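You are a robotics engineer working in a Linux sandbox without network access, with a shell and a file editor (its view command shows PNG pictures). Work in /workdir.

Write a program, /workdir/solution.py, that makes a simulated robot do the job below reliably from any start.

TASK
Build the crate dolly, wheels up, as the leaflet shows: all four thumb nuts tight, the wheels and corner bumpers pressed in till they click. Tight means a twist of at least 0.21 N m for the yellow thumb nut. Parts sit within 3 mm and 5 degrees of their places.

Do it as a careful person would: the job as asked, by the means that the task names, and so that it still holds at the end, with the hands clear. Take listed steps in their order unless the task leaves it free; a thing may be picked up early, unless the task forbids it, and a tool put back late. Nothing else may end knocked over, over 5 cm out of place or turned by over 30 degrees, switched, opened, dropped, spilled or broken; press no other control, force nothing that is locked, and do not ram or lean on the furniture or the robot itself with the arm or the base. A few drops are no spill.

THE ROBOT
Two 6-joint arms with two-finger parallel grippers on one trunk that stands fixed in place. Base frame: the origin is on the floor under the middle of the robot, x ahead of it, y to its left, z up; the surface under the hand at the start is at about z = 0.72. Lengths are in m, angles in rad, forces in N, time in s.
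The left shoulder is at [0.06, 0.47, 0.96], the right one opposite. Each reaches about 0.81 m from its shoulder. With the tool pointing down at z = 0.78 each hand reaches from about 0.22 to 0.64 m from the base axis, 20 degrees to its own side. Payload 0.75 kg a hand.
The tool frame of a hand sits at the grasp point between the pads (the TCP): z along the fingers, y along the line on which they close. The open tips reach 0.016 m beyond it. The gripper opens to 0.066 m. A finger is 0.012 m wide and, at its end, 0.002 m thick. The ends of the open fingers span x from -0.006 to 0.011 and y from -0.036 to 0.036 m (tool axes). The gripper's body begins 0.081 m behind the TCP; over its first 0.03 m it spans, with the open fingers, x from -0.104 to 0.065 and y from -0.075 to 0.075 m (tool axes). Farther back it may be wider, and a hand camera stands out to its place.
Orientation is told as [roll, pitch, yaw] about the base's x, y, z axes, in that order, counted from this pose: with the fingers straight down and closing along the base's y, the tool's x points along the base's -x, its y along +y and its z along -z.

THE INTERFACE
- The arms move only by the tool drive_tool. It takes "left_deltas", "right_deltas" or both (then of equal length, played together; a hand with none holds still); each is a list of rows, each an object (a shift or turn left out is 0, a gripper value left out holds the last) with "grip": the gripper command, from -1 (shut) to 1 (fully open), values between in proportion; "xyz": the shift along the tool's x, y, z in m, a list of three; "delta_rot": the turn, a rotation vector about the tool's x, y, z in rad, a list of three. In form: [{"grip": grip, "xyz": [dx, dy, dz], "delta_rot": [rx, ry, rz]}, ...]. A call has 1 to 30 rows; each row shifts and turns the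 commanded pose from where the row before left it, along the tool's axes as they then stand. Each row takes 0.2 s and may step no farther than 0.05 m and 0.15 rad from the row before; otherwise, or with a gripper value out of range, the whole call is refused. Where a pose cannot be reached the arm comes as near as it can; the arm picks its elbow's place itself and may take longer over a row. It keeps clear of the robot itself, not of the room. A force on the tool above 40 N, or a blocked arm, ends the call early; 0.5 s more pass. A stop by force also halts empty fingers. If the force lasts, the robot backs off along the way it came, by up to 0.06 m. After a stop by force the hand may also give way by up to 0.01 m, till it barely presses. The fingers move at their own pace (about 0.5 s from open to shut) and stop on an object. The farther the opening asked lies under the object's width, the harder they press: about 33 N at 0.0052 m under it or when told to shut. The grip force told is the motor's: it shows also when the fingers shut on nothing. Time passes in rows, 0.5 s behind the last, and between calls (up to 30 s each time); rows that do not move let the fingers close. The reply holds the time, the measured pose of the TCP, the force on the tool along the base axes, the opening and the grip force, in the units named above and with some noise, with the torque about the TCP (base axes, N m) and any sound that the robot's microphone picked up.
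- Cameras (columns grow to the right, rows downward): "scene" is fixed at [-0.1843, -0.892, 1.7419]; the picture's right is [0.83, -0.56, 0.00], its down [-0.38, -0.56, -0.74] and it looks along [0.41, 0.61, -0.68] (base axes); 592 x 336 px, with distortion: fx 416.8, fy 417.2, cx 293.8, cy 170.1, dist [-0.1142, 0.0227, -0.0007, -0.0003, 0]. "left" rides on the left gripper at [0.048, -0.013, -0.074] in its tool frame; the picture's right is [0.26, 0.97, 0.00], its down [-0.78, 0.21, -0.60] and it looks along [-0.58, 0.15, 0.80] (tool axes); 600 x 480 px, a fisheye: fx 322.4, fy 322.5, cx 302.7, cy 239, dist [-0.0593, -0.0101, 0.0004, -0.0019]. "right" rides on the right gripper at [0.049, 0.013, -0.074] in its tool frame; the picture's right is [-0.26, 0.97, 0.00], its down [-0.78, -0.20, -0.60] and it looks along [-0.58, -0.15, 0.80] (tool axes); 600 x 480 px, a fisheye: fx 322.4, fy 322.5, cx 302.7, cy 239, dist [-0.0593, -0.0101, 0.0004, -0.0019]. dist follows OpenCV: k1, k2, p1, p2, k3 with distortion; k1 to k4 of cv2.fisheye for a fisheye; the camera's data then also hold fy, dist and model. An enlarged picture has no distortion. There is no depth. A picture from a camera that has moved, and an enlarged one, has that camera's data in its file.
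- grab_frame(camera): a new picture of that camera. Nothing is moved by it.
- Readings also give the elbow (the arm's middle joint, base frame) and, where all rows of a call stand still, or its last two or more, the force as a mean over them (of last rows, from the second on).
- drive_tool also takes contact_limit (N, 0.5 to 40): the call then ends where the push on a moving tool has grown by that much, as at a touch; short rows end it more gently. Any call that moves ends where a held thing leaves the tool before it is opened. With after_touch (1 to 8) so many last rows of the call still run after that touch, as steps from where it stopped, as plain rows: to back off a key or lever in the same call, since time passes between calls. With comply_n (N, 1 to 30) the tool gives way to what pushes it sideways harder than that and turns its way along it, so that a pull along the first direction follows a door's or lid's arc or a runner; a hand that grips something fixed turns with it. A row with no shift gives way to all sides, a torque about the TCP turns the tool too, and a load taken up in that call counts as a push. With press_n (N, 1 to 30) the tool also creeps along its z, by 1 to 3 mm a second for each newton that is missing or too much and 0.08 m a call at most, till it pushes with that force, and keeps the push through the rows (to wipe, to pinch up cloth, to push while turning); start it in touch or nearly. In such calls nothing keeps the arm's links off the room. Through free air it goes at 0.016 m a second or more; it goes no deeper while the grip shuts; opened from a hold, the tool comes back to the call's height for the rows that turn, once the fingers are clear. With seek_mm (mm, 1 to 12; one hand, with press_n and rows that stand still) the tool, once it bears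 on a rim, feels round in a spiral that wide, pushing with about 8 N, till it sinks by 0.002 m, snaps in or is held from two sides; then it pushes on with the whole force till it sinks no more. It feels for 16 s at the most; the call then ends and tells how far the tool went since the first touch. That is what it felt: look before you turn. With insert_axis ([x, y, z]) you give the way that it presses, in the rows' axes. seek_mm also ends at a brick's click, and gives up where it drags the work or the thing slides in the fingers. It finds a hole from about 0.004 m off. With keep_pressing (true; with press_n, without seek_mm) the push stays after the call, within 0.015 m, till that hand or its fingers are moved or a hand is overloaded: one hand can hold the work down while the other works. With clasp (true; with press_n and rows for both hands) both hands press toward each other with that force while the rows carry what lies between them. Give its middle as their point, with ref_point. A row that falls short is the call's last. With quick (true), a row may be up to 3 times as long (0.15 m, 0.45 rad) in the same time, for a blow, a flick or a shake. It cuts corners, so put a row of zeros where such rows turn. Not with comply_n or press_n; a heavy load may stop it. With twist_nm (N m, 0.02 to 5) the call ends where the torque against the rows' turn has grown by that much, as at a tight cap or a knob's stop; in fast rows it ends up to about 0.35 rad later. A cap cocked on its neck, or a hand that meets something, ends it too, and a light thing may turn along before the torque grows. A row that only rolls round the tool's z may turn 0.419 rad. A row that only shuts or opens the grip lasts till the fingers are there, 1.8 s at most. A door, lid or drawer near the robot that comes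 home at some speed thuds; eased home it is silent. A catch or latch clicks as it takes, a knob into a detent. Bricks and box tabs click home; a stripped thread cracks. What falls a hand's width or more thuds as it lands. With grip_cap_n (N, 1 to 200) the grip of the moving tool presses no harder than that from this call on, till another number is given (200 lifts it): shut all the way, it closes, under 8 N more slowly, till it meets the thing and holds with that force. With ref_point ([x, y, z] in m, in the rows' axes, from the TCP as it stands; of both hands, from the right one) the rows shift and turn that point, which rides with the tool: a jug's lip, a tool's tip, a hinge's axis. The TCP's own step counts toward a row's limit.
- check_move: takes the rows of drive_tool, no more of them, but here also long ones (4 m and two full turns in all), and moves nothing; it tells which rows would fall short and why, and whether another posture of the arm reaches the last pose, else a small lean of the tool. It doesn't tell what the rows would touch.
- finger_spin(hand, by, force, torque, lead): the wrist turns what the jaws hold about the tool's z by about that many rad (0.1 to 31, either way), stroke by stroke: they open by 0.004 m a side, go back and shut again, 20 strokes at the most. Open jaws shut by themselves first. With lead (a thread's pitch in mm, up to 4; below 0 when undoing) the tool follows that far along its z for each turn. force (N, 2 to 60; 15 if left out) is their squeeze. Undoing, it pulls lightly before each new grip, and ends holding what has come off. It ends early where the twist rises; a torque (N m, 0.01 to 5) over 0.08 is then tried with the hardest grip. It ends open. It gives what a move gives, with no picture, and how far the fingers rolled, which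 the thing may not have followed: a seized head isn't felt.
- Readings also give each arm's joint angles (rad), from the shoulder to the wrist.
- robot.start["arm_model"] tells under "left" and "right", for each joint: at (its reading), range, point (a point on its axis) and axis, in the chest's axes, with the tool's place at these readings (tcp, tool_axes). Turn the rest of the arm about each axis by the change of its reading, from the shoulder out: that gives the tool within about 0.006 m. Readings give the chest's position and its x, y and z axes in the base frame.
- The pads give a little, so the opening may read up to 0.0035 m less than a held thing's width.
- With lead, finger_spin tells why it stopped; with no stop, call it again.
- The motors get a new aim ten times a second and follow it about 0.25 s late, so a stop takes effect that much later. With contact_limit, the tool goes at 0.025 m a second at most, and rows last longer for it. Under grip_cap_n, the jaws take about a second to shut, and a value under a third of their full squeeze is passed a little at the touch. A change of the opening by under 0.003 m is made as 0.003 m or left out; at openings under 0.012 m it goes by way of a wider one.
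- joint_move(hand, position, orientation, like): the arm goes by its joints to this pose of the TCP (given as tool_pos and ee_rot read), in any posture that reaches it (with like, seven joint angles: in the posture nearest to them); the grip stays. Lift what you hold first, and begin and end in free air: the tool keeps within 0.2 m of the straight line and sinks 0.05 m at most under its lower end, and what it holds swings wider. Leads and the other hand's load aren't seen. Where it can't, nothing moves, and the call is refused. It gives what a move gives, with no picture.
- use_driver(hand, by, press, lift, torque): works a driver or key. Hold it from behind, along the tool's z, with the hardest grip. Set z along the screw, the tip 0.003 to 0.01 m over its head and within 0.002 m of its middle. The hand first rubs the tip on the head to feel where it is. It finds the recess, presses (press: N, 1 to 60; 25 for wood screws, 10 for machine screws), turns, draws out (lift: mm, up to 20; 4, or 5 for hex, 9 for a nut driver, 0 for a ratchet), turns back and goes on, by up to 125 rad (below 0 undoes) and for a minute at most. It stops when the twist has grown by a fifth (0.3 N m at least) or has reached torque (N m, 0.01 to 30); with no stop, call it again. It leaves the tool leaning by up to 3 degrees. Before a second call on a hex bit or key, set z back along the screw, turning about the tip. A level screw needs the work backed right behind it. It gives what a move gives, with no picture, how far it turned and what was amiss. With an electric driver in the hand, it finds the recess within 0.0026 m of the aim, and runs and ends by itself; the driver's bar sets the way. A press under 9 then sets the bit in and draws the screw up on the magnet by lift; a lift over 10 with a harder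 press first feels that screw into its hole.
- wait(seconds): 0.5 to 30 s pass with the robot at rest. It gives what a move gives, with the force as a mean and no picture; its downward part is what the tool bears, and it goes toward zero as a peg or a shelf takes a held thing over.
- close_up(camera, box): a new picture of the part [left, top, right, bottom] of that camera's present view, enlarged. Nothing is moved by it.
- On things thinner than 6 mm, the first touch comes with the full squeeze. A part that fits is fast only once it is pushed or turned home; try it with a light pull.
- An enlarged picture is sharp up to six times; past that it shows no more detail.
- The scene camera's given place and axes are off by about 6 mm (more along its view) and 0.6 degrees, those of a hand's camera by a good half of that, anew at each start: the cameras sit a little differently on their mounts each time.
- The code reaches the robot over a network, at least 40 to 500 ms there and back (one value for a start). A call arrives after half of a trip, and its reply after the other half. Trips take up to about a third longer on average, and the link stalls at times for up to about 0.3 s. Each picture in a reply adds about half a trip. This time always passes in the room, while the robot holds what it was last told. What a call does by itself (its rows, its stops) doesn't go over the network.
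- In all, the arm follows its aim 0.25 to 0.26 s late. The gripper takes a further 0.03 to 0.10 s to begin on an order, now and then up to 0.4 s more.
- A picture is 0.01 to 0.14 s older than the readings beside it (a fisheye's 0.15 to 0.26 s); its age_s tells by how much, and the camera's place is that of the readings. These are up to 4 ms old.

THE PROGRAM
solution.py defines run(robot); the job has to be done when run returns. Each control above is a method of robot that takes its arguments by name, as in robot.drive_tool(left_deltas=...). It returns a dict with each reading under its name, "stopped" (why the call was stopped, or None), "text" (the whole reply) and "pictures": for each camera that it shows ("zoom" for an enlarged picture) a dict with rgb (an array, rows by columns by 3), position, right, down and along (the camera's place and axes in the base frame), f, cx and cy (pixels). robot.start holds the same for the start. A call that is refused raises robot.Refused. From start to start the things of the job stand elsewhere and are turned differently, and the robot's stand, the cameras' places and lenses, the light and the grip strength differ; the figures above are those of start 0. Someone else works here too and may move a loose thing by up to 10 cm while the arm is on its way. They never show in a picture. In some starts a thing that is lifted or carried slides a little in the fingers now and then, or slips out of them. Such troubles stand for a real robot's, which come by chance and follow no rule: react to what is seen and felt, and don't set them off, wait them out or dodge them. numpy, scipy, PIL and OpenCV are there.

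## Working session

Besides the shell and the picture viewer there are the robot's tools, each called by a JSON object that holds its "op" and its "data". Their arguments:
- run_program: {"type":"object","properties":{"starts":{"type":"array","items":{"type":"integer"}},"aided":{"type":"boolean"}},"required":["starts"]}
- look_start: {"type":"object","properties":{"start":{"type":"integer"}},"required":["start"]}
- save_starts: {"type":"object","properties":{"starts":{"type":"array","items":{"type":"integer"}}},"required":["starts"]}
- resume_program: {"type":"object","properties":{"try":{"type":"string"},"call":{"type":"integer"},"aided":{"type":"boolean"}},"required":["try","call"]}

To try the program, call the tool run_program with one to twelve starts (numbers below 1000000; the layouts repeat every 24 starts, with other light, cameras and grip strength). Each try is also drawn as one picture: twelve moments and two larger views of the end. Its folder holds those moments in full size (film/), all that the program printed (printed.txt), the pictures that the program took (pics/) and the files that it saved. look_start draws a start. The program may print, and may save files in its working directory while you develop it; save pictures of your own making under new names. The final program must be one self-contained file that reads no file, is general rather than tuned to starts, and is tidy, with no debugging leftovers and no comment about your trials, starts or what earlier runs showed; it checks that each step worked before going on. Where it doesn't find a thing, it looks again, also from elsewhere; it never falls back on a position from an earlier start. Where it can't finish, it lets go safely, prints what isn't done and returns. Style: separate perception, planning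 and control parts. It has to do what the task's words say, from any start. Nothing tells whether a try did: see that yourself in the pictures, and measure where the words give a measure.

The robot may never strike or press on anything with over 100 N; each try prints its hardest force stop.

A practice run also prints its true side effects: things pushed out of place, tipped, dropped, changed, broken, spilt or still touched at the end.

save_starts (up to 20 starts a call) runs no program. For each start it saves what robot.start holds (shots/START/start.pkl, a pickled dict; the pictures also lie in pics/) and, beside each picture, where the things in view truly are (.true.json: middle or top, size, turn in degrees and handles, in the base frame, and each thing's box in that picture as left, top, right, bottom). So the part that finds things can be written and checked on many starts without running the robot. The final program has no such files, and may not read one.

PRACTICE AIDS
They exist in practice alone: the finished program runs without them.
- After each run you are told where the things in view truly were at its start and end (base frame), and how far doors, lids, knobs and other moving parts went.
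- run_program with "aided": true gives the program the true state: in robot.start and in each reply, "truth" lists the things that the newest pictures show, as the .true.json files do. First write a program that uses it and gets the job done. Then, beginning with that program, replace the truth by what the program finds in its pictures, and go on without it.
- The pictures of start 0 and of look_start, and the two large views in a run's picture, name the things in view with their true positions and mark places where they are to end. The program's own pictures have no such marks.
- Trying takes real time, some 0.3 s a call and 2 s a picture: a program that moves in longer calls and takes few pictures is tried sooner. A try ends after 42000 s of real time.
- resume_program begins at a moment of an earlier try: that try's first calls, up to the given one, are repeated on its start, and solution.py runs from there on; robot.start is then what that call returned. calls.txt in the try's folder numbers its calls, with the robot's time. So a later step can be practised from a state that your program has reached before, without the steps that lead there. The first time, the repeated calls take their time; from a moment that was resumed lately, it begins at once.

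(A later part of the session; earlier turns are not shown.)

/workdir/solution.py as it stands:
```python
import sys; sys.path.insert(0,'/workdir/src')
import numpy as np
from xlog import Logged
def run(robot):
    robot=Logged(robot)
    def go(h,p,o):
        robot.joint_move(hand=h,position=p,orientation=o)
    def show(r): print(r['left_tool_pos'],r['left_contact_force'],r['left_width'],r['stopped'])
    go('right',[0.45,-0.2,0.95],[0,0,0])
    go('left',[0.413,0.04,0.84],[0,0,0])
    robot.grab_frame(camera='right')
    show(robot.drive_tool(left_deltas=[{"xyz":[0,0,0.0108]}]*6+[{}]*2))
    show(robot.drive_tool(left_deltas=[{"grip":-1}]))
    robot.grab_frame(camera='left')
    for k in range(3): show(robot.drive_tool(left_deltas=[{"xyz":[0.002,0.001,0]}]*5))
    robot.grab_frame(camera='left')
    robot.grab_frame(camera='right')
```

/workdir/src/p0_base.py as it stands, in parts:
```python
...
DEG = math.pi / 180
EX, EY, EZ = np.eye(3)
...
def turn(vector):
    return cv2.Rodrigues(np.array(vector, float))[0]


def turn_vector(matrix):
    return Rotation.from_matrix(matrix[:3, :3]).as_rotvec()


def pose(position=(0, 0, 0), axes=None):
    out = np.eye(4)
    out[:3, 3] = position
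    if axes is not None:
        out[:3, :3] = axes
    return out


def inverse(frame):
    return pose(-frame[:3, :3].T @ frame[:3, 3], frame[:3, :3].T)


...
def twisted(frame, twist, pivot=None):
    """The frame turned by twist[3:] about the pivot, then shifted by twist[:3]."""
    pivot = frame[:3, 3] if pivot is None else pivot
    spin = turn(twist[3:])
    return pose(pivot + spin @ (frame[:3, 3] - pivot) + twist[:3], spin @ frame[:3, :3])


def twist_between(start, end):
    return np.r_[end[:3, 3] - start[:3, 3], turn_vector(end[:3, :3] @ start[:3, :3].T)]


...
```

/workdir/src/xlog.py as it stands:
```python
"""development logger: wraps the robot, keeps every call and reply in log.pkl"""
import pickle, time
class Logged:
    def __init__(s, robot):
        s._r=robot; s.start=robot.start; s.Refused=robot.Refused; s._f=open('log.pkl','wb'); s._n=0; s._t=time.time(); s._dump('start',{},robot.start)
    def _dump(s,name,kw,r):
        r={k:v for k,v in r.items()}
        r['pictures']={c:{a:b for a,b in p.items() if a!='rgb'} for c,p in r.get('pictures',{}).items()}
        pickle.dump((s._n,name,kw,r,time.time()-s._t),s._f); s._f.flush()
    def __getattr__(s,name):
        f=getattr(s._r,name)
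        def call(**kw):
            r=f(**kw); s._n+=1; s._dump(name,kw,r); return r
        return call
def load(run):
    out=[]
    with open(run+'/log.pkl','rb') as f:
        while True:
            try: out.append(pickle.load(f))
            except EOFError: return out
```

View /workdir/tmp/a.png

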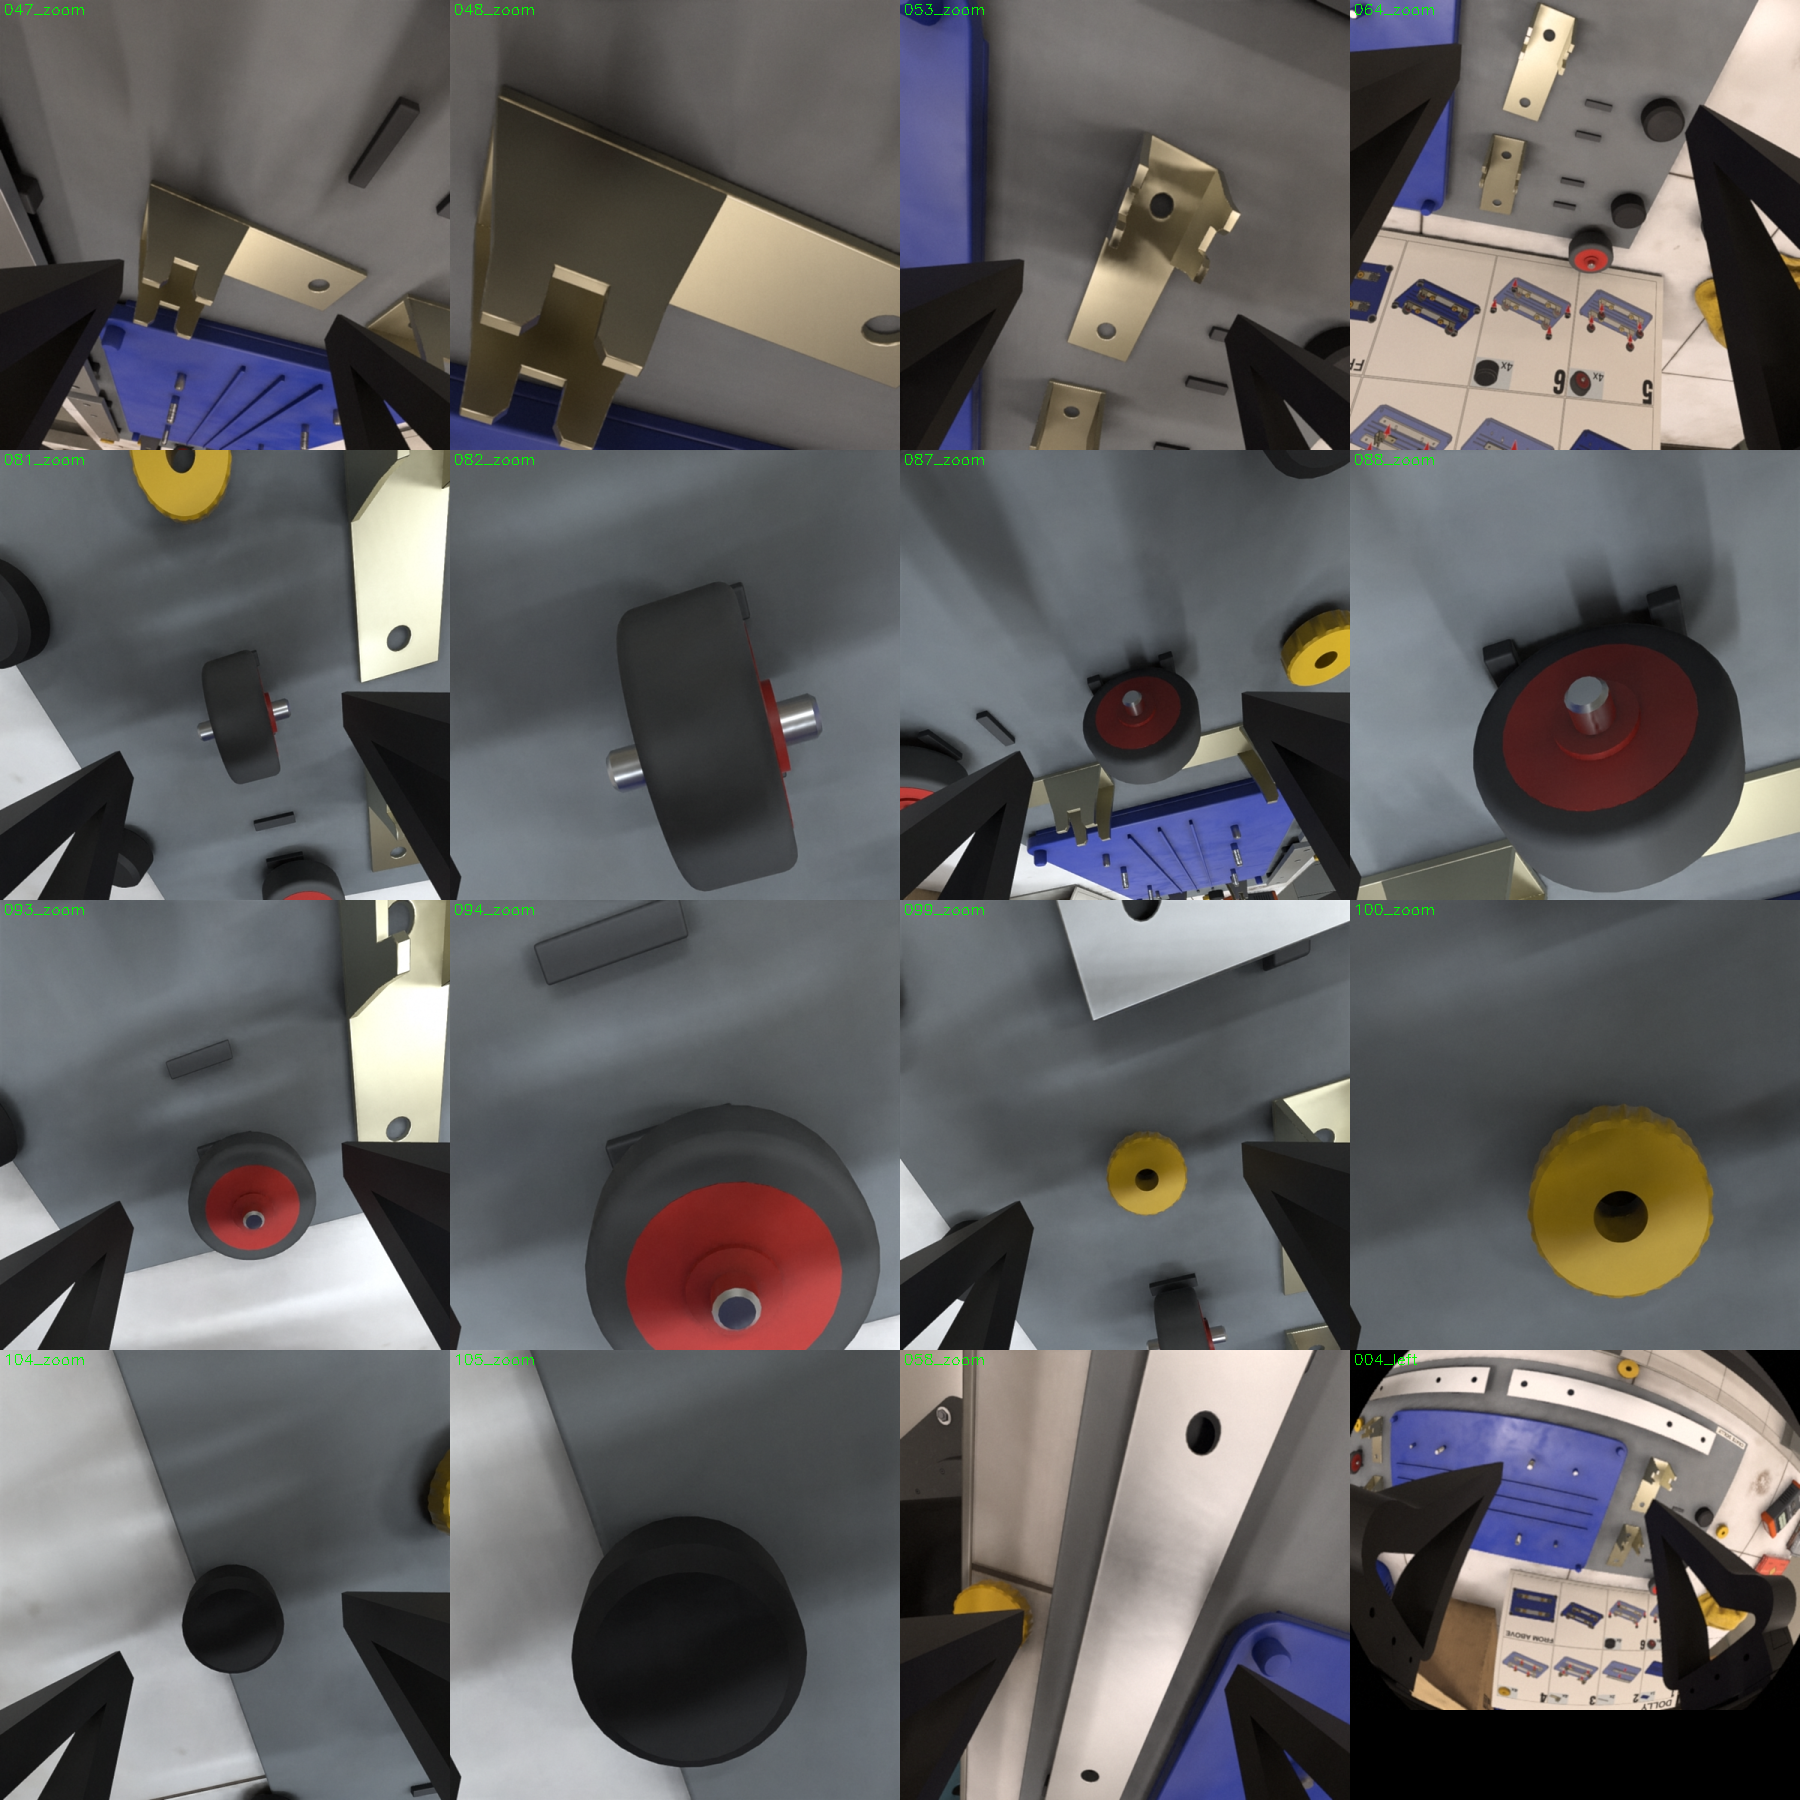

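```bash
cd /workdir; python3 - <<'E'
import pickle,numpy as np
for s in (0,10):
    d=pickle.load(open(f'shots/{s}/start.pkl','rb'))
    print([k for k in d])
    for h in ('left','right'):
        m=d['arm_model'][h]
        print(h,m if s==0 or h=='left' else '')
    print({k:v for k,v in d.items() if k not in('arm_model','pictures','text','truth')})
print(d['text'])
E
cat runs/005_start0/solution.py | head -60; tail -30 runs/005_start0/printed.txt | cut -c1-400
```

```text
['stopped', 'text', 'time', 'left_tool_pos', 'left_ee_rot', 'left_contact_force', 'left_torque', 'left_width', 'left_finger_force', 'left_joint angles', 'left_elbow', 'right_tool_pos', 'right_ee_rot', 'right_contact_force', 'right_torque', 'right_width', 'right_finger_force', 'right_joint angles', 'right_elbow', 'chest position', 'chest axes', 'pictures', 'arm_model']
left {'at': [0.9444, 0.46077, 0.0, 1.14302, 0.0014, 1.55352, 0.94038], 'range': [[-3.05433, 3.05433], [-1.81514, 1.22173], [0.0, 0.0], [0.03491, 3.10669], [-3.05433, 3.05433], [-1.8326, 2.19911], [-3.05433, 3.05433]], 'point': [[0.06, 0.47, -0.048], [0.06, 0.47, 0.0], [0.06, 0.47, 0.0], [0.1695, 0.3187, 0.2422], [0.2867, 0.1568, 0.2357], [0.3453, 0.0758, 0.2324], [0.3442, 0.0771, 0.1276]], 'axis': [[0.0, 0.0, -1.0], [0.8101, 0.5863, 0.0], [0.0, 0.0, 0.0], [0.8101, 0.5863, 0.0], [-0.586, 0.8097, 0.0329], [0.8101, 0.5863, -0.0014], [0.0102, -0.0118, 0.9999]], 'slides': [False, False, False, False, False, False, False], 'tcp': [0.3433, 0.0782, 0.0327], 'tool_axes': [[-1.0, 0.0031, 0.0095], [0.0032, 0.9999, 0.0118], [-0.0094, 0.0118, -0.9999]]}
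right {'at': [0.39863, 0.05568, 0.0, 1.81759, 0.00157, 1.28194, 0.39479], 'range': [[-3.05433, 3.05433], [-1.81514, 1.22173], [0.0, 0.0], [0.03491, 3.10669], [-3.05433, 3.05433], [-1.8326, 2.19911], [-3.05433, 3.05433]], 'point': [[0.06, -0.47, -0.0481], [0.06, -0.47, 0.0], [0.06, -0.47, 0.0], [0.1302, -0.4404, 0.2962], [0.3061, -0.3663, 0.2366], [0.3941, -0.3293, 0.2069], [0.3927, -0.3297, 0.1021]], 'axis': [[0.0, 0.0, 1.0], [-0.3882, 0.9216, 0.0], [0.0, 0.0, 0.0], [-0.3882, 0.9216, 0.0], [0.8797, 0.3706, -0.2979], [-0.3878, 0.9217, 0.0016], [-0.0132, -0.0038, -0.9999]], 'slides': [False, False, False, False, False, False, False], 'tcp': [0.3915, -0.33, 0.0071], 'tool_axes': [[-0.9999, -0.0026, 0.0124], [-0.0026, 1.0, -0.0038], [-0.0124, -0.0038, -0.9999]]}
{'stopped': None, 'time': 0.0, 'left_tool_pos': [0.3433, 0.0782, 0.9929], 'left_ee_rot': [0.012, 0.009, -0.003], 'left_contact_force': [-0.4, -0.7, 0.7], 'left_torque': [0.01, -0.01, -0.03], 'left_width': 0.0659, 'left_finger_force': 0.0, 'left_joint angles': [0.944, 0.461, 0.0, 1.143, 0.002, 1.553, 0.941], 'left_elbow': [0.1689, 0.319, 1.2022], 'right_tool_pos': [0.3915, -0.33, 0.9671], 'right_ee_rot': [-0.003, 0.012, 0.002], 'right_contact_force': [-0.4, -0.2, 0.3], 'right_torque': [-0.01, 0.02, -0.02], 'right_width': 0.0659, 'right_finger_force': 0.0, 'right_joint angles': [0.398, 0.056, 0.0, 1.817, 0.002, 1.281, 0.394], 'right_elbow': [0.1301, -0.44, 1.256], 'chest position': [-0.0001, 0.0, 0.9598], 'chest axes': [[1.0, 0.0, 0.0], [0.0, 1.0, 0.0], [0.0, 0.0, 1.0]]}
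['stopped', 'text', 'time', 'left_tool_pos', 'left_ee_rot', 'left_contact_force', 'left_torque', 'left_width', 'left_finger_force', 'left_joint angles', 'left_elbow', 'right_tool_pos', 'right_ee_rot', 'right_contact_force', 'right_torque', 'right_width', 'right_finger_force', 'right_joint angles', 'right_elbow', 'chest position', 'chest axes', 'pictures', 'arm_model']
left {'at': [0.98943, 0.67213, 0.0, 0.85975, -0.00017, 1.62909, 0.98332], 'range': [[-3.05433, 3.05433], [-1.81514, 1.22173], [0.0, 0.0], [0.03491, 3.10669], [-3.05433, 3.05433], [-1.8326, 2.19911], [-3.05433, 3.05433]], 'point': [[0.06, 0.47, -0.048], [0.06, 0.47, 0.0], [0.06, 0.47, 0.0], [0.1882, 0.275, 0.1977], [0.2979, 0.1079, 0.2055], [0.3528, 0.0244, 0.2094], [0.3517, 0.0261, 0.1046]], 'axis': [[0.0, 0.0, -1.0], [0.8357, 0.5492, 0.0], [0.0, 0.0, 0.0], [0.8357, 0.5492, 0.0], [-0.5487, 0.8351, -0.0389], [0.8357, 0.5492, 0.0002], [0.0104, -0.0163, 0.9998]], 'slides': [False, False, False, False, False, False, False], 'tcp': [0.3508, 0.0277, 0.0097], 'tool_axes': [[-0.9999, 0.0052, 0.0097], [0.0053, 0.9999, 0.0162], [-0.0097, 0.0163, -0.9998]]}
right 
{'stopped': None, 'time': 0.0, 'left_tool_pos': [0.3508, 0.0277, 0.9697], 'left_ee_rot': [0.016, 0.01, -0.005], 'left_contact_force': [1.2, -0.5, 1.2], 'left_torque': [0.05, 0.03, -0.03], 'left_width': 0.066, 'left_finger_force': 0.1, 'left_joint angles': [0.99, 0.672, 0.0, 0.86, 0.0, 1.628, 0.983], 'left_elbow': [0.1879, 0.2751, 1.1581], 'right_tool_pos': [0.2318, -0.7847, 0.9735], 'right_ee_rot': [0.011, 0.007, -0.002], 'right_contact_force': [-0.3, -0.1, -1.0], 'right_torque': [-0.02, 0.0, 0.02], 'right_width': 0.066, 'right_finger_force': 0.1, 'right_joint angles': [-1.07, 0.045, 0.0, 1.808, -0.002, 1.302, -1.068], 'right_elbow': [0.0949, -0.534, 1.2571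], 'chest position': [0.0001, 0.0, 0.96], 'chest axes': [[1.0, 0.0, 0.0], [0.0, 1.0, 0.0], [0.0, 0.0, 1.0]]}
time: 0.0
left_tool_pos: [0.3508, 0.0277, 0.9697]
left_ee_rot: [0.016, 0.01, -0.005]
left_contact_force: [1.2, -0.5, 1.2]
left_torque: [0.05, 0.03, -0.03]
left_width: 0.066
left_finger_force: 0.1
left_joint angles: [0.99, 0.672, 0.0, 0.86, 0.0, 1.628, 0.983]
left_elbow: [0.1879, 0.2751, 1.1581]
right_tool_pos: [0.2318, -0.7847, 0.9735]
right_ee_rot: [0.011, 0.007, -0.002]
right_contact_force: [-0.3, -0.1, -1.0]
right_torque: [-0.02, 0.0, 0.02]
right_width: 0.066
right_finger_force: 0.1
right_joint angles: [-1.07, 0.045, 0.0, 1.808, -0.002, 1.302, -1.068]
right_elbow: [0.0949, -0.534, 1.2571]
chest position: [0.0001, 0.0, 0.96]
chest axes: [[1.0, 0.0, 0.0], [0.0, 1.0, 0.0], [0.0, 0.0, 1.0]]
import numpy as np, time, os, sys
from scipy.spatial.transform import Rotation as Rot
def show(tag,r,h='left'):
    print(tag,'t',r['time'],r[h+'_tool_pos'],r[h+'_ee_rot'],'F',r[h+'_contact_force'],'q',r[h+'_joint angles'],r['stopped'],list(r.get('pictures',{})), 'wall %.1f'%(time.time()-T0))
def run(robot):
    global T0
    T0=time.time()
    print(os.getcwd(), sys.path, os.cpu_count(), [m for m in dir(robot) if not m.startswith('_')])
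    show('start',robot.start)
    def d(xyz,n=1,rot=(0,0,0),still=0):
        return robot.drive_tool(left_deltas=[{"xyz":list(xyz),"delta_rot":list(rot)}]*n+[{"xyz":[0,0,0]}]*still)
    r=d((0,0,0)); show('zero',r); print(r['text'])
    r=d((0,0,0)); show('zero',r)
    r=d((-0.02,0,0),4); show('x+80',r); print(r['text'])
    r=d((0,0,0)); show('zero',r)
    r=d((0,0,0)); show('zero',r)
    r=d((0,0,0.02),5); show('z-100',r)
    r=d((0,0,0)); show('zero',r)
    for i in range(8):
        r=d((0,0.001,0)); show('y+1',r)
    for i in range(8):
        r=d((0,-0.001,0)); show('y-1',r)
    for i in range(8):
        r=d((-0.001,0,0)); show('x+1',r)
    for i in range(8):
        r=d((0.001,0,0)); show('x-1',r)
    for i in range(8):
        r=d((0,0,-0.001)); show('z+1',r)
    for i in range(8):
        r=d((0,0,0.001)); show('z-1',r)
    r=robot.joint_move(hand='left',position=[0.45,0.1,0.9],orientation=[0,0,-1.57]); show('jm',r); print(r['text'])
    r=d((0,0,0)); show('zero',r)
    r=robot.grab_frame(camera='left'); print(r['text'],r.keys(),time.time()-T0)
    r=robot.check_move(left_deltas=[{"xyz":[0,0,0.1]},{"xyz":[0.7,0,0.0]}]); print(r, time.time()-T0)
z-1 t 43.5 [0.4224, 0.0815, 0.8882] [0.026, 0.028, -0.002] F [2.1, -3.1, -2.9] q [0.82, 0.73, 0.0, 1.028, 0.003, 1.422, 0.815] None [] wall 37.0
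z-1 t 44.4 [0.4224, 0.0814, 0.8884] [0.026, 0.028, -0.002] F [3.8, -3.7, -3.2] q [0.82, 0.73, 0.0, 1.028, 0.003, 1.422, 0.815] None [] wall 37.6
z-1 t 45.2 [0.4226, 0.0812, 0.8886] [0.024, 0.026, -0.002] F [2.6, -3.8, -2.1] q [0.82, 0.73, 0.0, 1.028, 0.003, 1.422, 0.815] None [] wall 38.3
z-1 t 46.1 [0.4232, 0.0802, 0.8891] [0.021, 0.024, -0.003] F [9.5, -9.3, 0.2] q [0.82, 0.73, 0.0, 1.028, 0.003, 1.417, 0.815] None [] wall 39.0
z-1 t 47.0 [0.4234, 0.0799, 0.8886] [0.019, 0.021, -0.002] F [9.6, -10.1, 1.3] q [0.82, 0.73, 0.0, 1.03, 0.003, 1.412, 0.815] None [] wall 39.8
z-1 t 47.8 [0.4233, 0.0798, 0.8886] [0.019, 0.021, -0.002] F [7.2, -7.0, 0.0] q [0.82, 0.73, 0.0, 1.03, 0.003, 1.412, 0.817] None [] wall 40.5
z-1 t 48.7 [0.4235, 0.0797, 0.8882] [0.017, 0.021, -0.002] F [8.2, -9.5, 0.1] q [0.82, 0.728, 0.0, 1.031, 0.003, 1.408, 0.817] None [] wall 41.4
jm t 50.7 [0.4467, 0.1023, 0.8892] [-0.017, 0.019, -1.569] F [0.2, 0.8, 1.1] q [0.761, 0.728, 0.0, 1.03, -0.002, 1.41, -0.808] None [] wall 43.1
time: 50.7
left_tool_pos: [0.4467, 0.1023, 0.8892]
left_ee_rot: [-0.017, 0.019, -1.569]
left_contact_force: [0.2, 0.8, 1.1]
left_torque: [0.29, 0.09, 0.03]
left_width: 0.0659
left_finger_force: 0.0
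left_joint angles: [0.761, 0.728, 0.0, 1.03, -0.002, 1.41, -0.808]
left_elbow: [0.2371, 0.3021, 1.1439]
right_tool_pos: [0.3916, -0.3298, 0.9673]
right_ee_rot: [-0.002, 0.01, 0.002]
right_contact_force: [-0.7, -0.4, 0.3]
right_torque: [-0.03, -0.02, 0.05]
right_width: 0.0659
right_finger_force: 0.0
right_joint angles: [0.398, 0.054, 0.0, 1.819, 0.003, 1.281, 0.394]
right_elbow: [0.13, -0.4411, 1.256]
chest position: [-0.0001, 0.0, 0.9598]
chest axes: [[1.0, 0.0, 0.0], [0.0, 1.0, 0.0], [0.0, 0.0, 1.0]]
zero t 51.6 [0.4467, 0.1022, 0.8892] [-0.017, 0.019, -1.569] F [0.4, -0.2, 0.1] q [0.761, 0.728, 0.0, 1.03, -0.002, 1.41, -0.808] None [] wall 43.8
taken dict_keys(['stopped', 'text', 'taken', 'pictures']) 45.34153747558594
{'stopped': None, 'text': 'every row is in reach', 'every row is in reach': '', 'pictures': {}} 45.58092904090881
```

```bash
cd /workdir; cat > src/p2_kin.py <<'E'
from p0_base import *
# ======================================================================
# Kinematics of one arm
# ======================================================================

DOWN = np.diag([-1.0, 1.0, -1.0])


def about_y(angle):
    c, s = math.cos(angle), math.sin(angle)
    return np.array([[c, 0, s], [0, 1, 0], [-s, 0, c]])


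def about_z(angle):
    c, s = math.cos(angle), math.sin(angle)
    return np.array([[c, -s, 0], [s, c, 0], [0, 0, 1]])


class Chain:
    """Waist, shoulder, elbow and a three-joint wrist."""

    UPPER, FORE, HAND, CRANK = 0.3059, 0.3000, 0.1997, 0.1974
    LOW = np.array([-3.0, -1.75, 0.25, -3.0, 0.2, -3.0])
    HIGH = np.array([3.0, 1.2, 3.0, 3.0, 2.17, 3.0])

    def __init__(self, shoulder):
        self.shoulder = np.array(shoulder, float)

    def links(self, q):
        """The tool's pose, and a point on each joint's axis with that axis."""
        waist = about_z(q[0])
        fore = waist @ about_y(q[1] + q[2])
        rolled = fore @ about_z(q[3])
        tool = rolled @ about_y(q[4]) @ about_z(q[5])
        elbow = self.shoulder + self.UPPER * (waist @ about_y(q[1] + self.CRANK))[:, 2]
        wrist = elbow + self.FORE * fore[:, 2]
        points = np.array([self.shoulder, self.shoulder, elbow, wrist, wrist, wrist])
        axes = np.array([EZ, waist[:, 1], waist[:, 1], fore[:, 2], rolled[:, 1], tool[:, 2]])
        return pose(wrist + self.HAND * tool[:, 2], tool), points, axes

    def forward(self, q):
        return self.links(q)[0]

    def jacobian(self, q):
        tool, points, axes = self.links(q)
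        return np.vstack([np.cross(axes, tool[:3, 3] - points).T, axes.T])

    def stretch(self, tool):
        """How far the wrist is from the shoulder."""
        return np.linalg.norm(tool[:3, 3] - self.HAND * tool[:3, 2] - self.shoulder)

    def solve(self, tool):
        """The joint angles for a pose, elbow up; out of reach, those of the straight arm."""
        x, y, z = tool[:3, 3] - self.HAND * tool[:3, 2] - self.shoulder
        bend = (x * x + y * y + z * z - self.UPPER ** 2 - self.FORE ** 2) / (2 * self.UPPER * self.FORE)
        bend = math.acos(min(1.0, max(-1.0, bend)))
        lift = math.atan2(math.hypot(x, y), z) - math.atan2(
            self.FORE * math.sin(bend), self.UPPER + self.FORE * math.cos(bend))
        waist = math.atan2(y, x)
        rest = (about_z(waist) @ about_y(lift + bend)).T @ tool[:3, :3]
        return np.array([waist, lift - self.CRANK, bend + self.CRANK,
                         math.atan2(rest[1, 2], rest[0, 2]),
                         math.acos(min(1.0, max(-1.0, rest[2, 2]))),
                         math.atan2(rest[2, 1], -rest[2, 0])])

    def allows(self, q):
        return bool(np.all(q > self.LOW) and np.all(q < self.HIGH))
E
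cat > src/devarm.py <<'E'
from p0_base import *
from p2_kin import *
CH={'left':Chain((0.06,0.47,0.96)),'right':Chain((0.06,-0.47,0.96))}
def toolpose(r,h): return pose(r[h+'_tool_pos'],Rotation.from_euler('xyz',r[h+'_ee_rot']).as_matrix()@DOWN)
def tool(p,yaw=0,pitch=0,roll=0):
    "pitch>0: fingers point away from the camera side"
    return pose(p,about_z(yaw*DEG)@about_y(-pitch*DEG)@turn(EX*roll*DEG)@DOWN)
def euler(T): return Rotation.from_matrix(T[:3,:3]@DOWN).as_euler('xyz').tolist()
def row(A,B,**k):
    D=inverse(A)@B
    return dict(xyz=D[:3,3].tolist(),delta_rot=turn_vector(D).tolist(),**k)
class Raw:
    def __init__(s,robot): s.r=robot; s.cmd={}; s.log=[]
    def jm(s,h,T):
        r=s.r.joint_move(hand=h,position=T[:3,3].tolist(),orientation=euler(T)); s.cmd[h]=T; s.last=r; s.note(r); return r
    def note(s,r): s.log.append(({h:T.copy() for h,T in s.cmd.items()},{k:v for k,v in r.items() if k not in('pictures','text','truth')}))
    def go(s,goals,step=0.03,rstep=0.12,still=0,joint=False,**kw):
        n=1
        for h,T in goals.items():
            t=twist_between(s.cmd[h],T); n=max(n,math.ceil(np.linalg.norm(t[:3])/step),math.ceil(np.linalg.norm(t[3:])/rstep))
        rows={}
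        for h,T in goals.items():
            t=twist_between(s.cmd[h],T); P=[twisted(s.cmd[h],t*k/n) for k in range(n+1)]
            rows[h+'_deltas']=[row(a,b) for a,b in zip(P,P[1:])]+[{}]*still; s.cmd[h]=T
        for k in range(0,n+still,30):
            r=s.r.drive_tool(**{a:b[k:k+30] for a,b in rows.items()},**kw)
        s.last=r; s.note(r); return r
    def grip(s,**g):
        r=s.r.drive_tool(**{h+'_deltas':[{'grip':v}] for h,v in g.items()}); s.last=r; s.note(r); return r
E
python3 - <<'E'
import sys; sys.path.insert(0,'/workdir/src')
from devarm import *
import pickle
for s in (0,10,5):
    d=pickle.load(open(f'/workdir/shots/{s}/start.pkl','rb'))
    for h in CH:
        T=toolpose(d,h); q=CH[h].solve(T); print(h,q.round(4),d['arm_model'][h]['at'],np.abs(CH[h].forward(q)-T).max())
E
cat > solution.py <<'E'
import sys,time,pickle; sys.path.insert(0,'/workdir/src')
from devarm import *
from xlog import Logged
def run(robot):
    t0=time.time(); print('begin',t0%10000)
    robot=Logged(robot); a=Raw(robot); rng=np.random.default_rng(1)
    a.jm('left',tool((0.36,0.25,1.0))); a.jm('right',tool((0.36,-0.25,1.0)))
    def both(x,y,z,yaw=0,pitch=0,roll=0):
        a.go({'left':tool((x,y,z),yaw,pitch,roll),'right':tool((x,-y,z),-yaw,pitch,-roll)},step=0.04)
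        robot.grab_frame(camera='left'); robot.grab_frame(camera='right')
    for st in [(0.36,0.25,1.0),(0.50,0.25,1.0),(0.52,0.45,1.0),(0.36,0.45,1.0),(0.42,0.35,1.03,-90,0),(0.45,0.25,0.95,-90,0),(0.45,0.2,0.92,-60,10),(0.40,0.15,0.9,-30,0),(0.42,0.15,0.9,0,0),(0.55,0.2,0.92,-30,25),(0.5,0.2,0.9,-120,0),(0.45,0.2,0.92,-170,0),(0.42,0.2,0.92,-90,0,20),(0.42,0.2,0.92,-40,0,-20),(0.42,0.2,0.92,40,0),(0.35,0.2,0.92,0,-15)]:
        both(*st)
    for st in [(0.45,0.15,0.88,-20,0),(0.33,0.35,0.87,50,0),(0.6,0.3,0.88,-60,15)]:
        x,y,z,yaw,p=st; G={'left':tool((x,y,z),yaw,p),'right':tool((x,-y,z),-yaw,p)}
        a.go(G)
        q0={h:CH[h].solve(G[h]) for h in G}; dq=np.zeros(6)
        for k in range(25):
            dq=np.clip(dq+rng.standard_normal(6)*rng.choice([0.004,0.012,0.03]),-0.05,0.05)
            a.go({h:CH[h].forward(q0[h]+dq) for h in G},step=rng.choice([0.03,0.004]),still=int(rng.choice([0,3])))
    pickle.dump(a.log,open('raw.pkl','wb'))
    print('end',time.time()%10000,time.time()-t0,a.last['time'])
E
```

```text
left [-9.4470e-01  4.5890e-01  1.1445e+00 -2.0000e-04  1.5532e+00 -9.4160e-01] [0.9444, 0.46077, 0.0, 1.14302, 0.0014, 1.55352, 0.94038] 2.445960101127298e-16
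right [0.3986 0.0536 1.8203 0.0019 1.28   0.396 ] [0.39863, 0.05568, 0.0, 1.81759, 0.00157, 1.28194, 0.39479] 3.3306690738754696e-16
left [-9.8940e-01  6.7010e-01  8.6220e-01  5.0000e-04  1.6281e+00 -9.8430e-01] [0.98943, 0.67213, 0.0, 0.85975, -0.00017, 1.62909, 0.98332] 1.1102230246251565e-16
right [-1.0706e+00  4.3900e-02  1.8102e+00 -9.0000e-04  1.3005e+00 -1.0683e+00] [-1.07041, 0.0459, 0.0, 1.80764, -0.00105, 1.30149, -1.06849] 2.220446049250313e-16
left [-9.2990e-01  3.9170e-01  1.1800e+00  4.0000e-04  1.5871e+00 -9.2490e-01] [0.92939, 0.3927, 0.0, 1.17932, 0.00035, 1.58703, 0.92415] 2.220446049250313e-16
right [8.9410e-01 2.1110e-01 1.4041e+00 7.0000e-04 1.5397e+00 8.9200e-01] [0.89448, 0.21293, 0.0, 1.40167, 0.0007, 1.54147, 0.89082] 2.220446049250313e-16
```

{"op": "run_program", "data": {"starts": [0,5,10,22]}}

```text
start 0: the program ran to its end; ended at 146 s after 128 calls; force stops 0; side effects: none; picture: runs/009_start0/film.png
truly, at the start (base frame, m): dolly brace middle [0.307, 0.142, 0.74], turned -90.0 degrees; dolly brace middle [0.307, -0.202, 0.74], turned -90.0 degrees; wheel fork middle [0.415, 0.228, 0.747], turned -90.0 degrees; wheel fork middle [0.542, 0.228, 0.747], turned -90.0 degrees; wheel fork middle [0.415, -0.288, 0.747], turned -90.0 degrees; wheel fork middle [0.542, -0.288, 0.747], turned -90.0 degrees; yellow thumb nut middle [0.249, 0.135, 0.728], turned 79.0 degrees; dolly wheel middle [0.541, 0.473, 0.739], turned 72.0 degrees; corner bumper middle [0.436, 0.355, 0.736], turned -78.0 degrees; yellow thumb nut middle [0.456, 0.426, 0.728], turned 94.0 degrees; dolly wheel middle [0.61, 0.34, 0.745], turned -20.0 degrees; corner bumper middle [0.547, 0.363, 0.736], turned -90.0 degrees; yellow thumb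 nut middle [0.377, -0.355, 0.734], turned -90.0 degrees; dolly wheel middle [0.457, -0.358, 0.751], turned -90.0 degrees; corner bumper middle [0.395, -0.44, 0.736], turned 124.0 degrees; yellow thumb nut middle [0.295, -0.425, 0.734], turned 109.0 degrees
truly, at the end (base frame, m): dolly brace middle [0.307, 0.142, 0.74], turned -90.0 degrees; dolly brace middle [0.307, -0.202, 0.74], turned -90.0 degrees; wheel fork middle [0.415, 0.228, 0.747], turned -90.0 degrees; wheel fork middle [0.542, 0.228, 0.747], turned -90.0 degrees; wheel fork middle [0.415, -0.288, 0.747], turned -90.0 degrees; wheel fork middle [0.542, -0.288, 0.747], turned -90.0 degrees; yellow thumb nut middle [0.249, 0.135, 0.728], turned 79.0 degrees; dolly wheel middle [0.541, 0.473, 0.739], turned 72.0 degrees; corner bumper middle [0.436, 0.355, 0.736], turned -78.0 degrees; yellow thumb nut middle [0.456, 0.426, 0.728], turned 94.0 degrees; dolly wheel middle [0.61, 0.34, 0.745], turned -20.0 degrees; corner bumper middle [0.547, 0.363, 0.736], turned -90.0 degrees; yellow thumb nut middle [0.377, -0.355, 0.734], turned -90.0 degrees; dolly wheel middle [0.457, -0.358, 0.751], turned -90.0 degrees; corner bumper middle [0.395, -0.44, 0.736], turned 124.0 degrees; yellow thumb nut middle [0.295, -0.425, 0.734], turned 109.0 degrees
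begin 5503.009547472
end 5629.165246248245 126.15570211410522 145.7

start 5: the program ran to its end; ended at 141 s after 128 calls; force stops 0; side effects: none; picture: runs/009_start5/film.png
truly, at the start (base frame, m): dolly brace middle [0.407, 0.192, 0.74], turned -90.0 degrees; dolly brace middle [0.407, -0.152, 0.74], turned -90.0 degrees; wheel fork middle [0.516, 0.278, 0.747], turned -90.0 degrees; wheel fork middle [0.643, 0.278, 0.747], turned -90.0 degrees; wheel fork middle [0.515, -0.238, 0.747], turned -90.0 degrees; wheel fork middle [0.642, -0.238, 0.747], turned -90.0 degrees; yellow thumb nut middle [0.388, 0.487, 0.728], turned -164.0 degrees; dolly wheel middle [0.486, 0.464, 0.739], turned 5.0 degrees; corner bumper middle [0.5, 0.408, 0.736], turned -1.0 degrees; yellow thumb nut middle [0.634, 0.494, 0.728], turned 96.0 degrees; dolly wheel middle [0.691, 0.34, 0.745], turned 10.0 degrees; corner bumper middle [0.674, 0.414, 0.736], turned -180.0 degrees; yellow thumb nut middle [0.499, -0.313, 0.734], turned -145.0 degrees; dolly wheel middle [0.557, -0.308, 0.751], turned -90.0 degrees; corner bumper middle [0.729, -0.433, 0.73], turned 81.0 degrees; yellow thumb nut middle [0.391, -0.382, 0.734], turned -8.0 degrees
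truly, at the end (base frame, m): dolly brace middle [0.407, 0.192, 0.74], turned -90.0 degrees; dolly brace middle [0.407, -0.152, 0.74], turned -90.0 degrees; wheel fork middle [0.516, 0.278, 0.747], turned -90.0 degrees; wheel fork middle [0.643, 0.278, 0.747], turned -90.0 degrees; wheel fork middle [0.515, -0.238, 0.747], turned -90.0 degrees; wheel fork middle [0.642, -0.238, 0.747], turned -90.0 degrees; yellow thumb nut middle [0.388, 0.487, 0.728], turned -164.0 degrees; dolly wheel middle [0.486, 0.464, 0.739], turned 5.0 degrees; corner bumper middle [0.5, 0.408, 0.736], turned -1.0 degrees; yellow thumb nut middle [0.634, 0.494, 0.728], turned 96.0 degrees; dolly wheel middle [0.691, 0.34, 0.745], turned 10.0 degrees; corner bumper middle [0.674, 0.414, 0.736], turned -180.0 degrees; yellow thumb nut middle [0.499, -0.313, 0.734], turned -145.0 degrees; dolly wheel middle [0.557, -0.308, 0.751], turned -90.0 degrees; corner bumper middle [0.729, -0.433, 0.73], turned 81.0 degrees; yellow thumb nut middle [0.391, -0.382, 0.734], turned -8.0 degrees
begin 5502.9755859375
end 5625.738809585571 122.76322555541992 141.2

start 10: the program ran to its end; ended at 183 s after 128 calls; force stops 0; side effects: none; picture: runs/009_start10/film.png
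truly, at the start (base frame, m): dolly brace middle [0.407, 0.042, 0.74], turned -90.0 degrees; dolly brace middle [0.407, -0.302, 0.74], turned -90.0 degrees; wheel fork middle [0.587, 0.384, 0.741], turned 9.0 degrees; wheel fork middle [0.642, 0.128, 0.747], turned -90.0 degrees; wheel fork middle [0.515, -0.388, 0.747], turned -90.0 degrees; wheel fork middle [0.648, -0.389, 0.747], turned 63.0 degrees; yellow thumb nut middle [0.386, 0.259, 0.734], turned 166.0 degrees; dolly wheel middle [0.531, 0.139, 0.745], turned -83.0 degrees; corner bumper middle [0.443, 0.336, 0.73], turned 55.0 degrees; yellow thumb nut middle [0.502, 0.212, 0.734], turned 102.0 degrees; dolly wheel middle [0.647, 0.198, 0.751], turned -90.0 degrees; corner bumper middle [0.647, 0.263, 0.736], turned -90.0 degrees; yellow thumb nut middle [0.36, -0.379, 0.728], turned -175.0 degrees; dolly wheel middle [0.557, -0.458, 0.751], turned -90.0 degrees; corner bumper middle [0.638, -0.583, 0.73], turned 179.0 degrees; yellow thumb nut middle [0.725, -0.579, 0.728], turned -12.0 degrees
truly, at the end (base frame, m): dolly brace middle [0.407, 0.042, 0.74], turned -90.0 degrees; dolly brace middle [0.407, -0.302, 0.74], turned -90.0 degrees; wheel fork middle [0.587, 0.384, 0.741], turned 9.0 degrees; wheel fork middle [0.642, 0.128, 0.747], turned -90.0 degrees; wheel fork middle [0.515, -0.388, 0.747], turned -90.0 degrees; wheel fork middle [0.648, -0.389, 0.747], turned 63.0 degrees; yellow thumb nut middle [0.386, 0.259, 0.734], turned 166.0 degrees; dolly wheel middle [0.531, 0.139, 0.745], turned -83.0 degrees; corner bumper middle [0.443, 0.336, 0.73], turned 55.0 degrees; yellow thumb nut middle [0.502, 0.212, 0.734], turned 102.0 degrees; dolly wheel middle [0.647, 0.198, 0.751],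 turned -90.0 degrees; corner bumper middle [0.647, 0.263, 0.736], turned -90.0 degrees; yellow thumb nut middle [0.36, -0.379, 0.728], turned -175.0 degrees; dolly wheel middle [0.557, -0.458, 0.751], turned -90.0 degrees; corner bumper middle [0.638, -0.583, 0.73], turned 179.0 degrees; dolly wheel middle [0.647, -0.458, 0.751], turned -90.0 degrees
begin 5504.59876036644
end 5649.082434415817 144.48367619514465 182.9

start 22: the program ran to its end; ended at 141 s after 128 calls; force stops 0; side effects: none; picture: runs/009_start22/film.png
truly, at the start (base frame, m): dolly brace middle [0.357, 0.092, 0.74], turned -90.0 degrees; dolly brace middle [0.357, -0.252, 0.74], turned -90.0 degrees; wheel fork middle [0.466, 0.21, 0.747], turned 9.0 degrees; wheel fork middle [0.638, 0.169, 0.747], turned -93.0 degrees; wheel fork middle [0.465, -0.338, 0.747], turned -90.0 degrees; wheel fork middle [0.592, -0.338, 0.747], turned -90.0 degrees; yellow thumb nut middle [0.512, 0.371, 0.728], turned -94.0 degrees; dolly wheel middle [0.584, 0.392, 0.739], turned 80.0 degrees; corner bumper middle [0.388, 0.382, 0.73], turned -5.0 degrees; yellow thumb nut middle [0.325, 0.289, 0.734], turned -70.0 degrees; dolly wheel middle [0.654, 0.289, 0.745], turned -97.0 degrees; corner bumper middle [0.597, 0.313, 0.736], turned -90.0 degrees; yellow thumb nut middle [0.427, -0.405, 0.734], turned -90.0 degrees; dolly wheel middle [0.507, -0.408, 0.751], turned -90.0 degrees; corner bumper middle [0.496, -0.532, 0.73], turned -136.0 degrees; yellow thumb nut middle [0.372, -0.439, 0.734], turned 111.0 degrees
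truly, at the end (base frame, m): dolly brace middle [0.357, 0.092, 0.74], turned -90.0 degrees; dolly brace middle [0.357, -0.252, 0.74], turned -90.0 degrees; wheel fork middle [0.466, 0.21, 0.747], turned 9.0 degrees; wheel fork middle [0.638, 0.169, 0.747], turned -93.0 degrees; wheel fork middle [0.465, -0.338, 0.747], turned -90.0 degrees; wheel fork middle [0.592, -0.338, 0.747], turned -90.0 degrees; yellow thumb nut middle [0.512, 0.371, 0.728], turned -94.0 degrees; dolly wheel middle [0.584, 0.392, 0.739], turned 80.0 degrees; corner bumper middle [0.388, 0.382, 0.73], turned -5.0 degrees; yellow thumb nut middle [0.325, 0.289, 0.734], turned -70.0 degrees; dolly wheel middle [0.654, 0.289, 0.745], turned -97.0 degrees; corner bumper middle [0.597, 0.313, 0.736], turned -90.0 degrees; yellow thumb nut middle [0.427, -0.405, 0.734], turned -90.0 degrees; dolly wheel middle [0.507, -0.408, 0.751], turned -90.0 degrees; corner bumper middle [0.496, -0.532, 0.73], turned -136.0 degrees; yellow thumb nut middle [0.372, -0.439, 0.734], turned 111.0 degrees
begin 5503.48691534996
end 5626.270976781845 122.78406405448914 140.7
```

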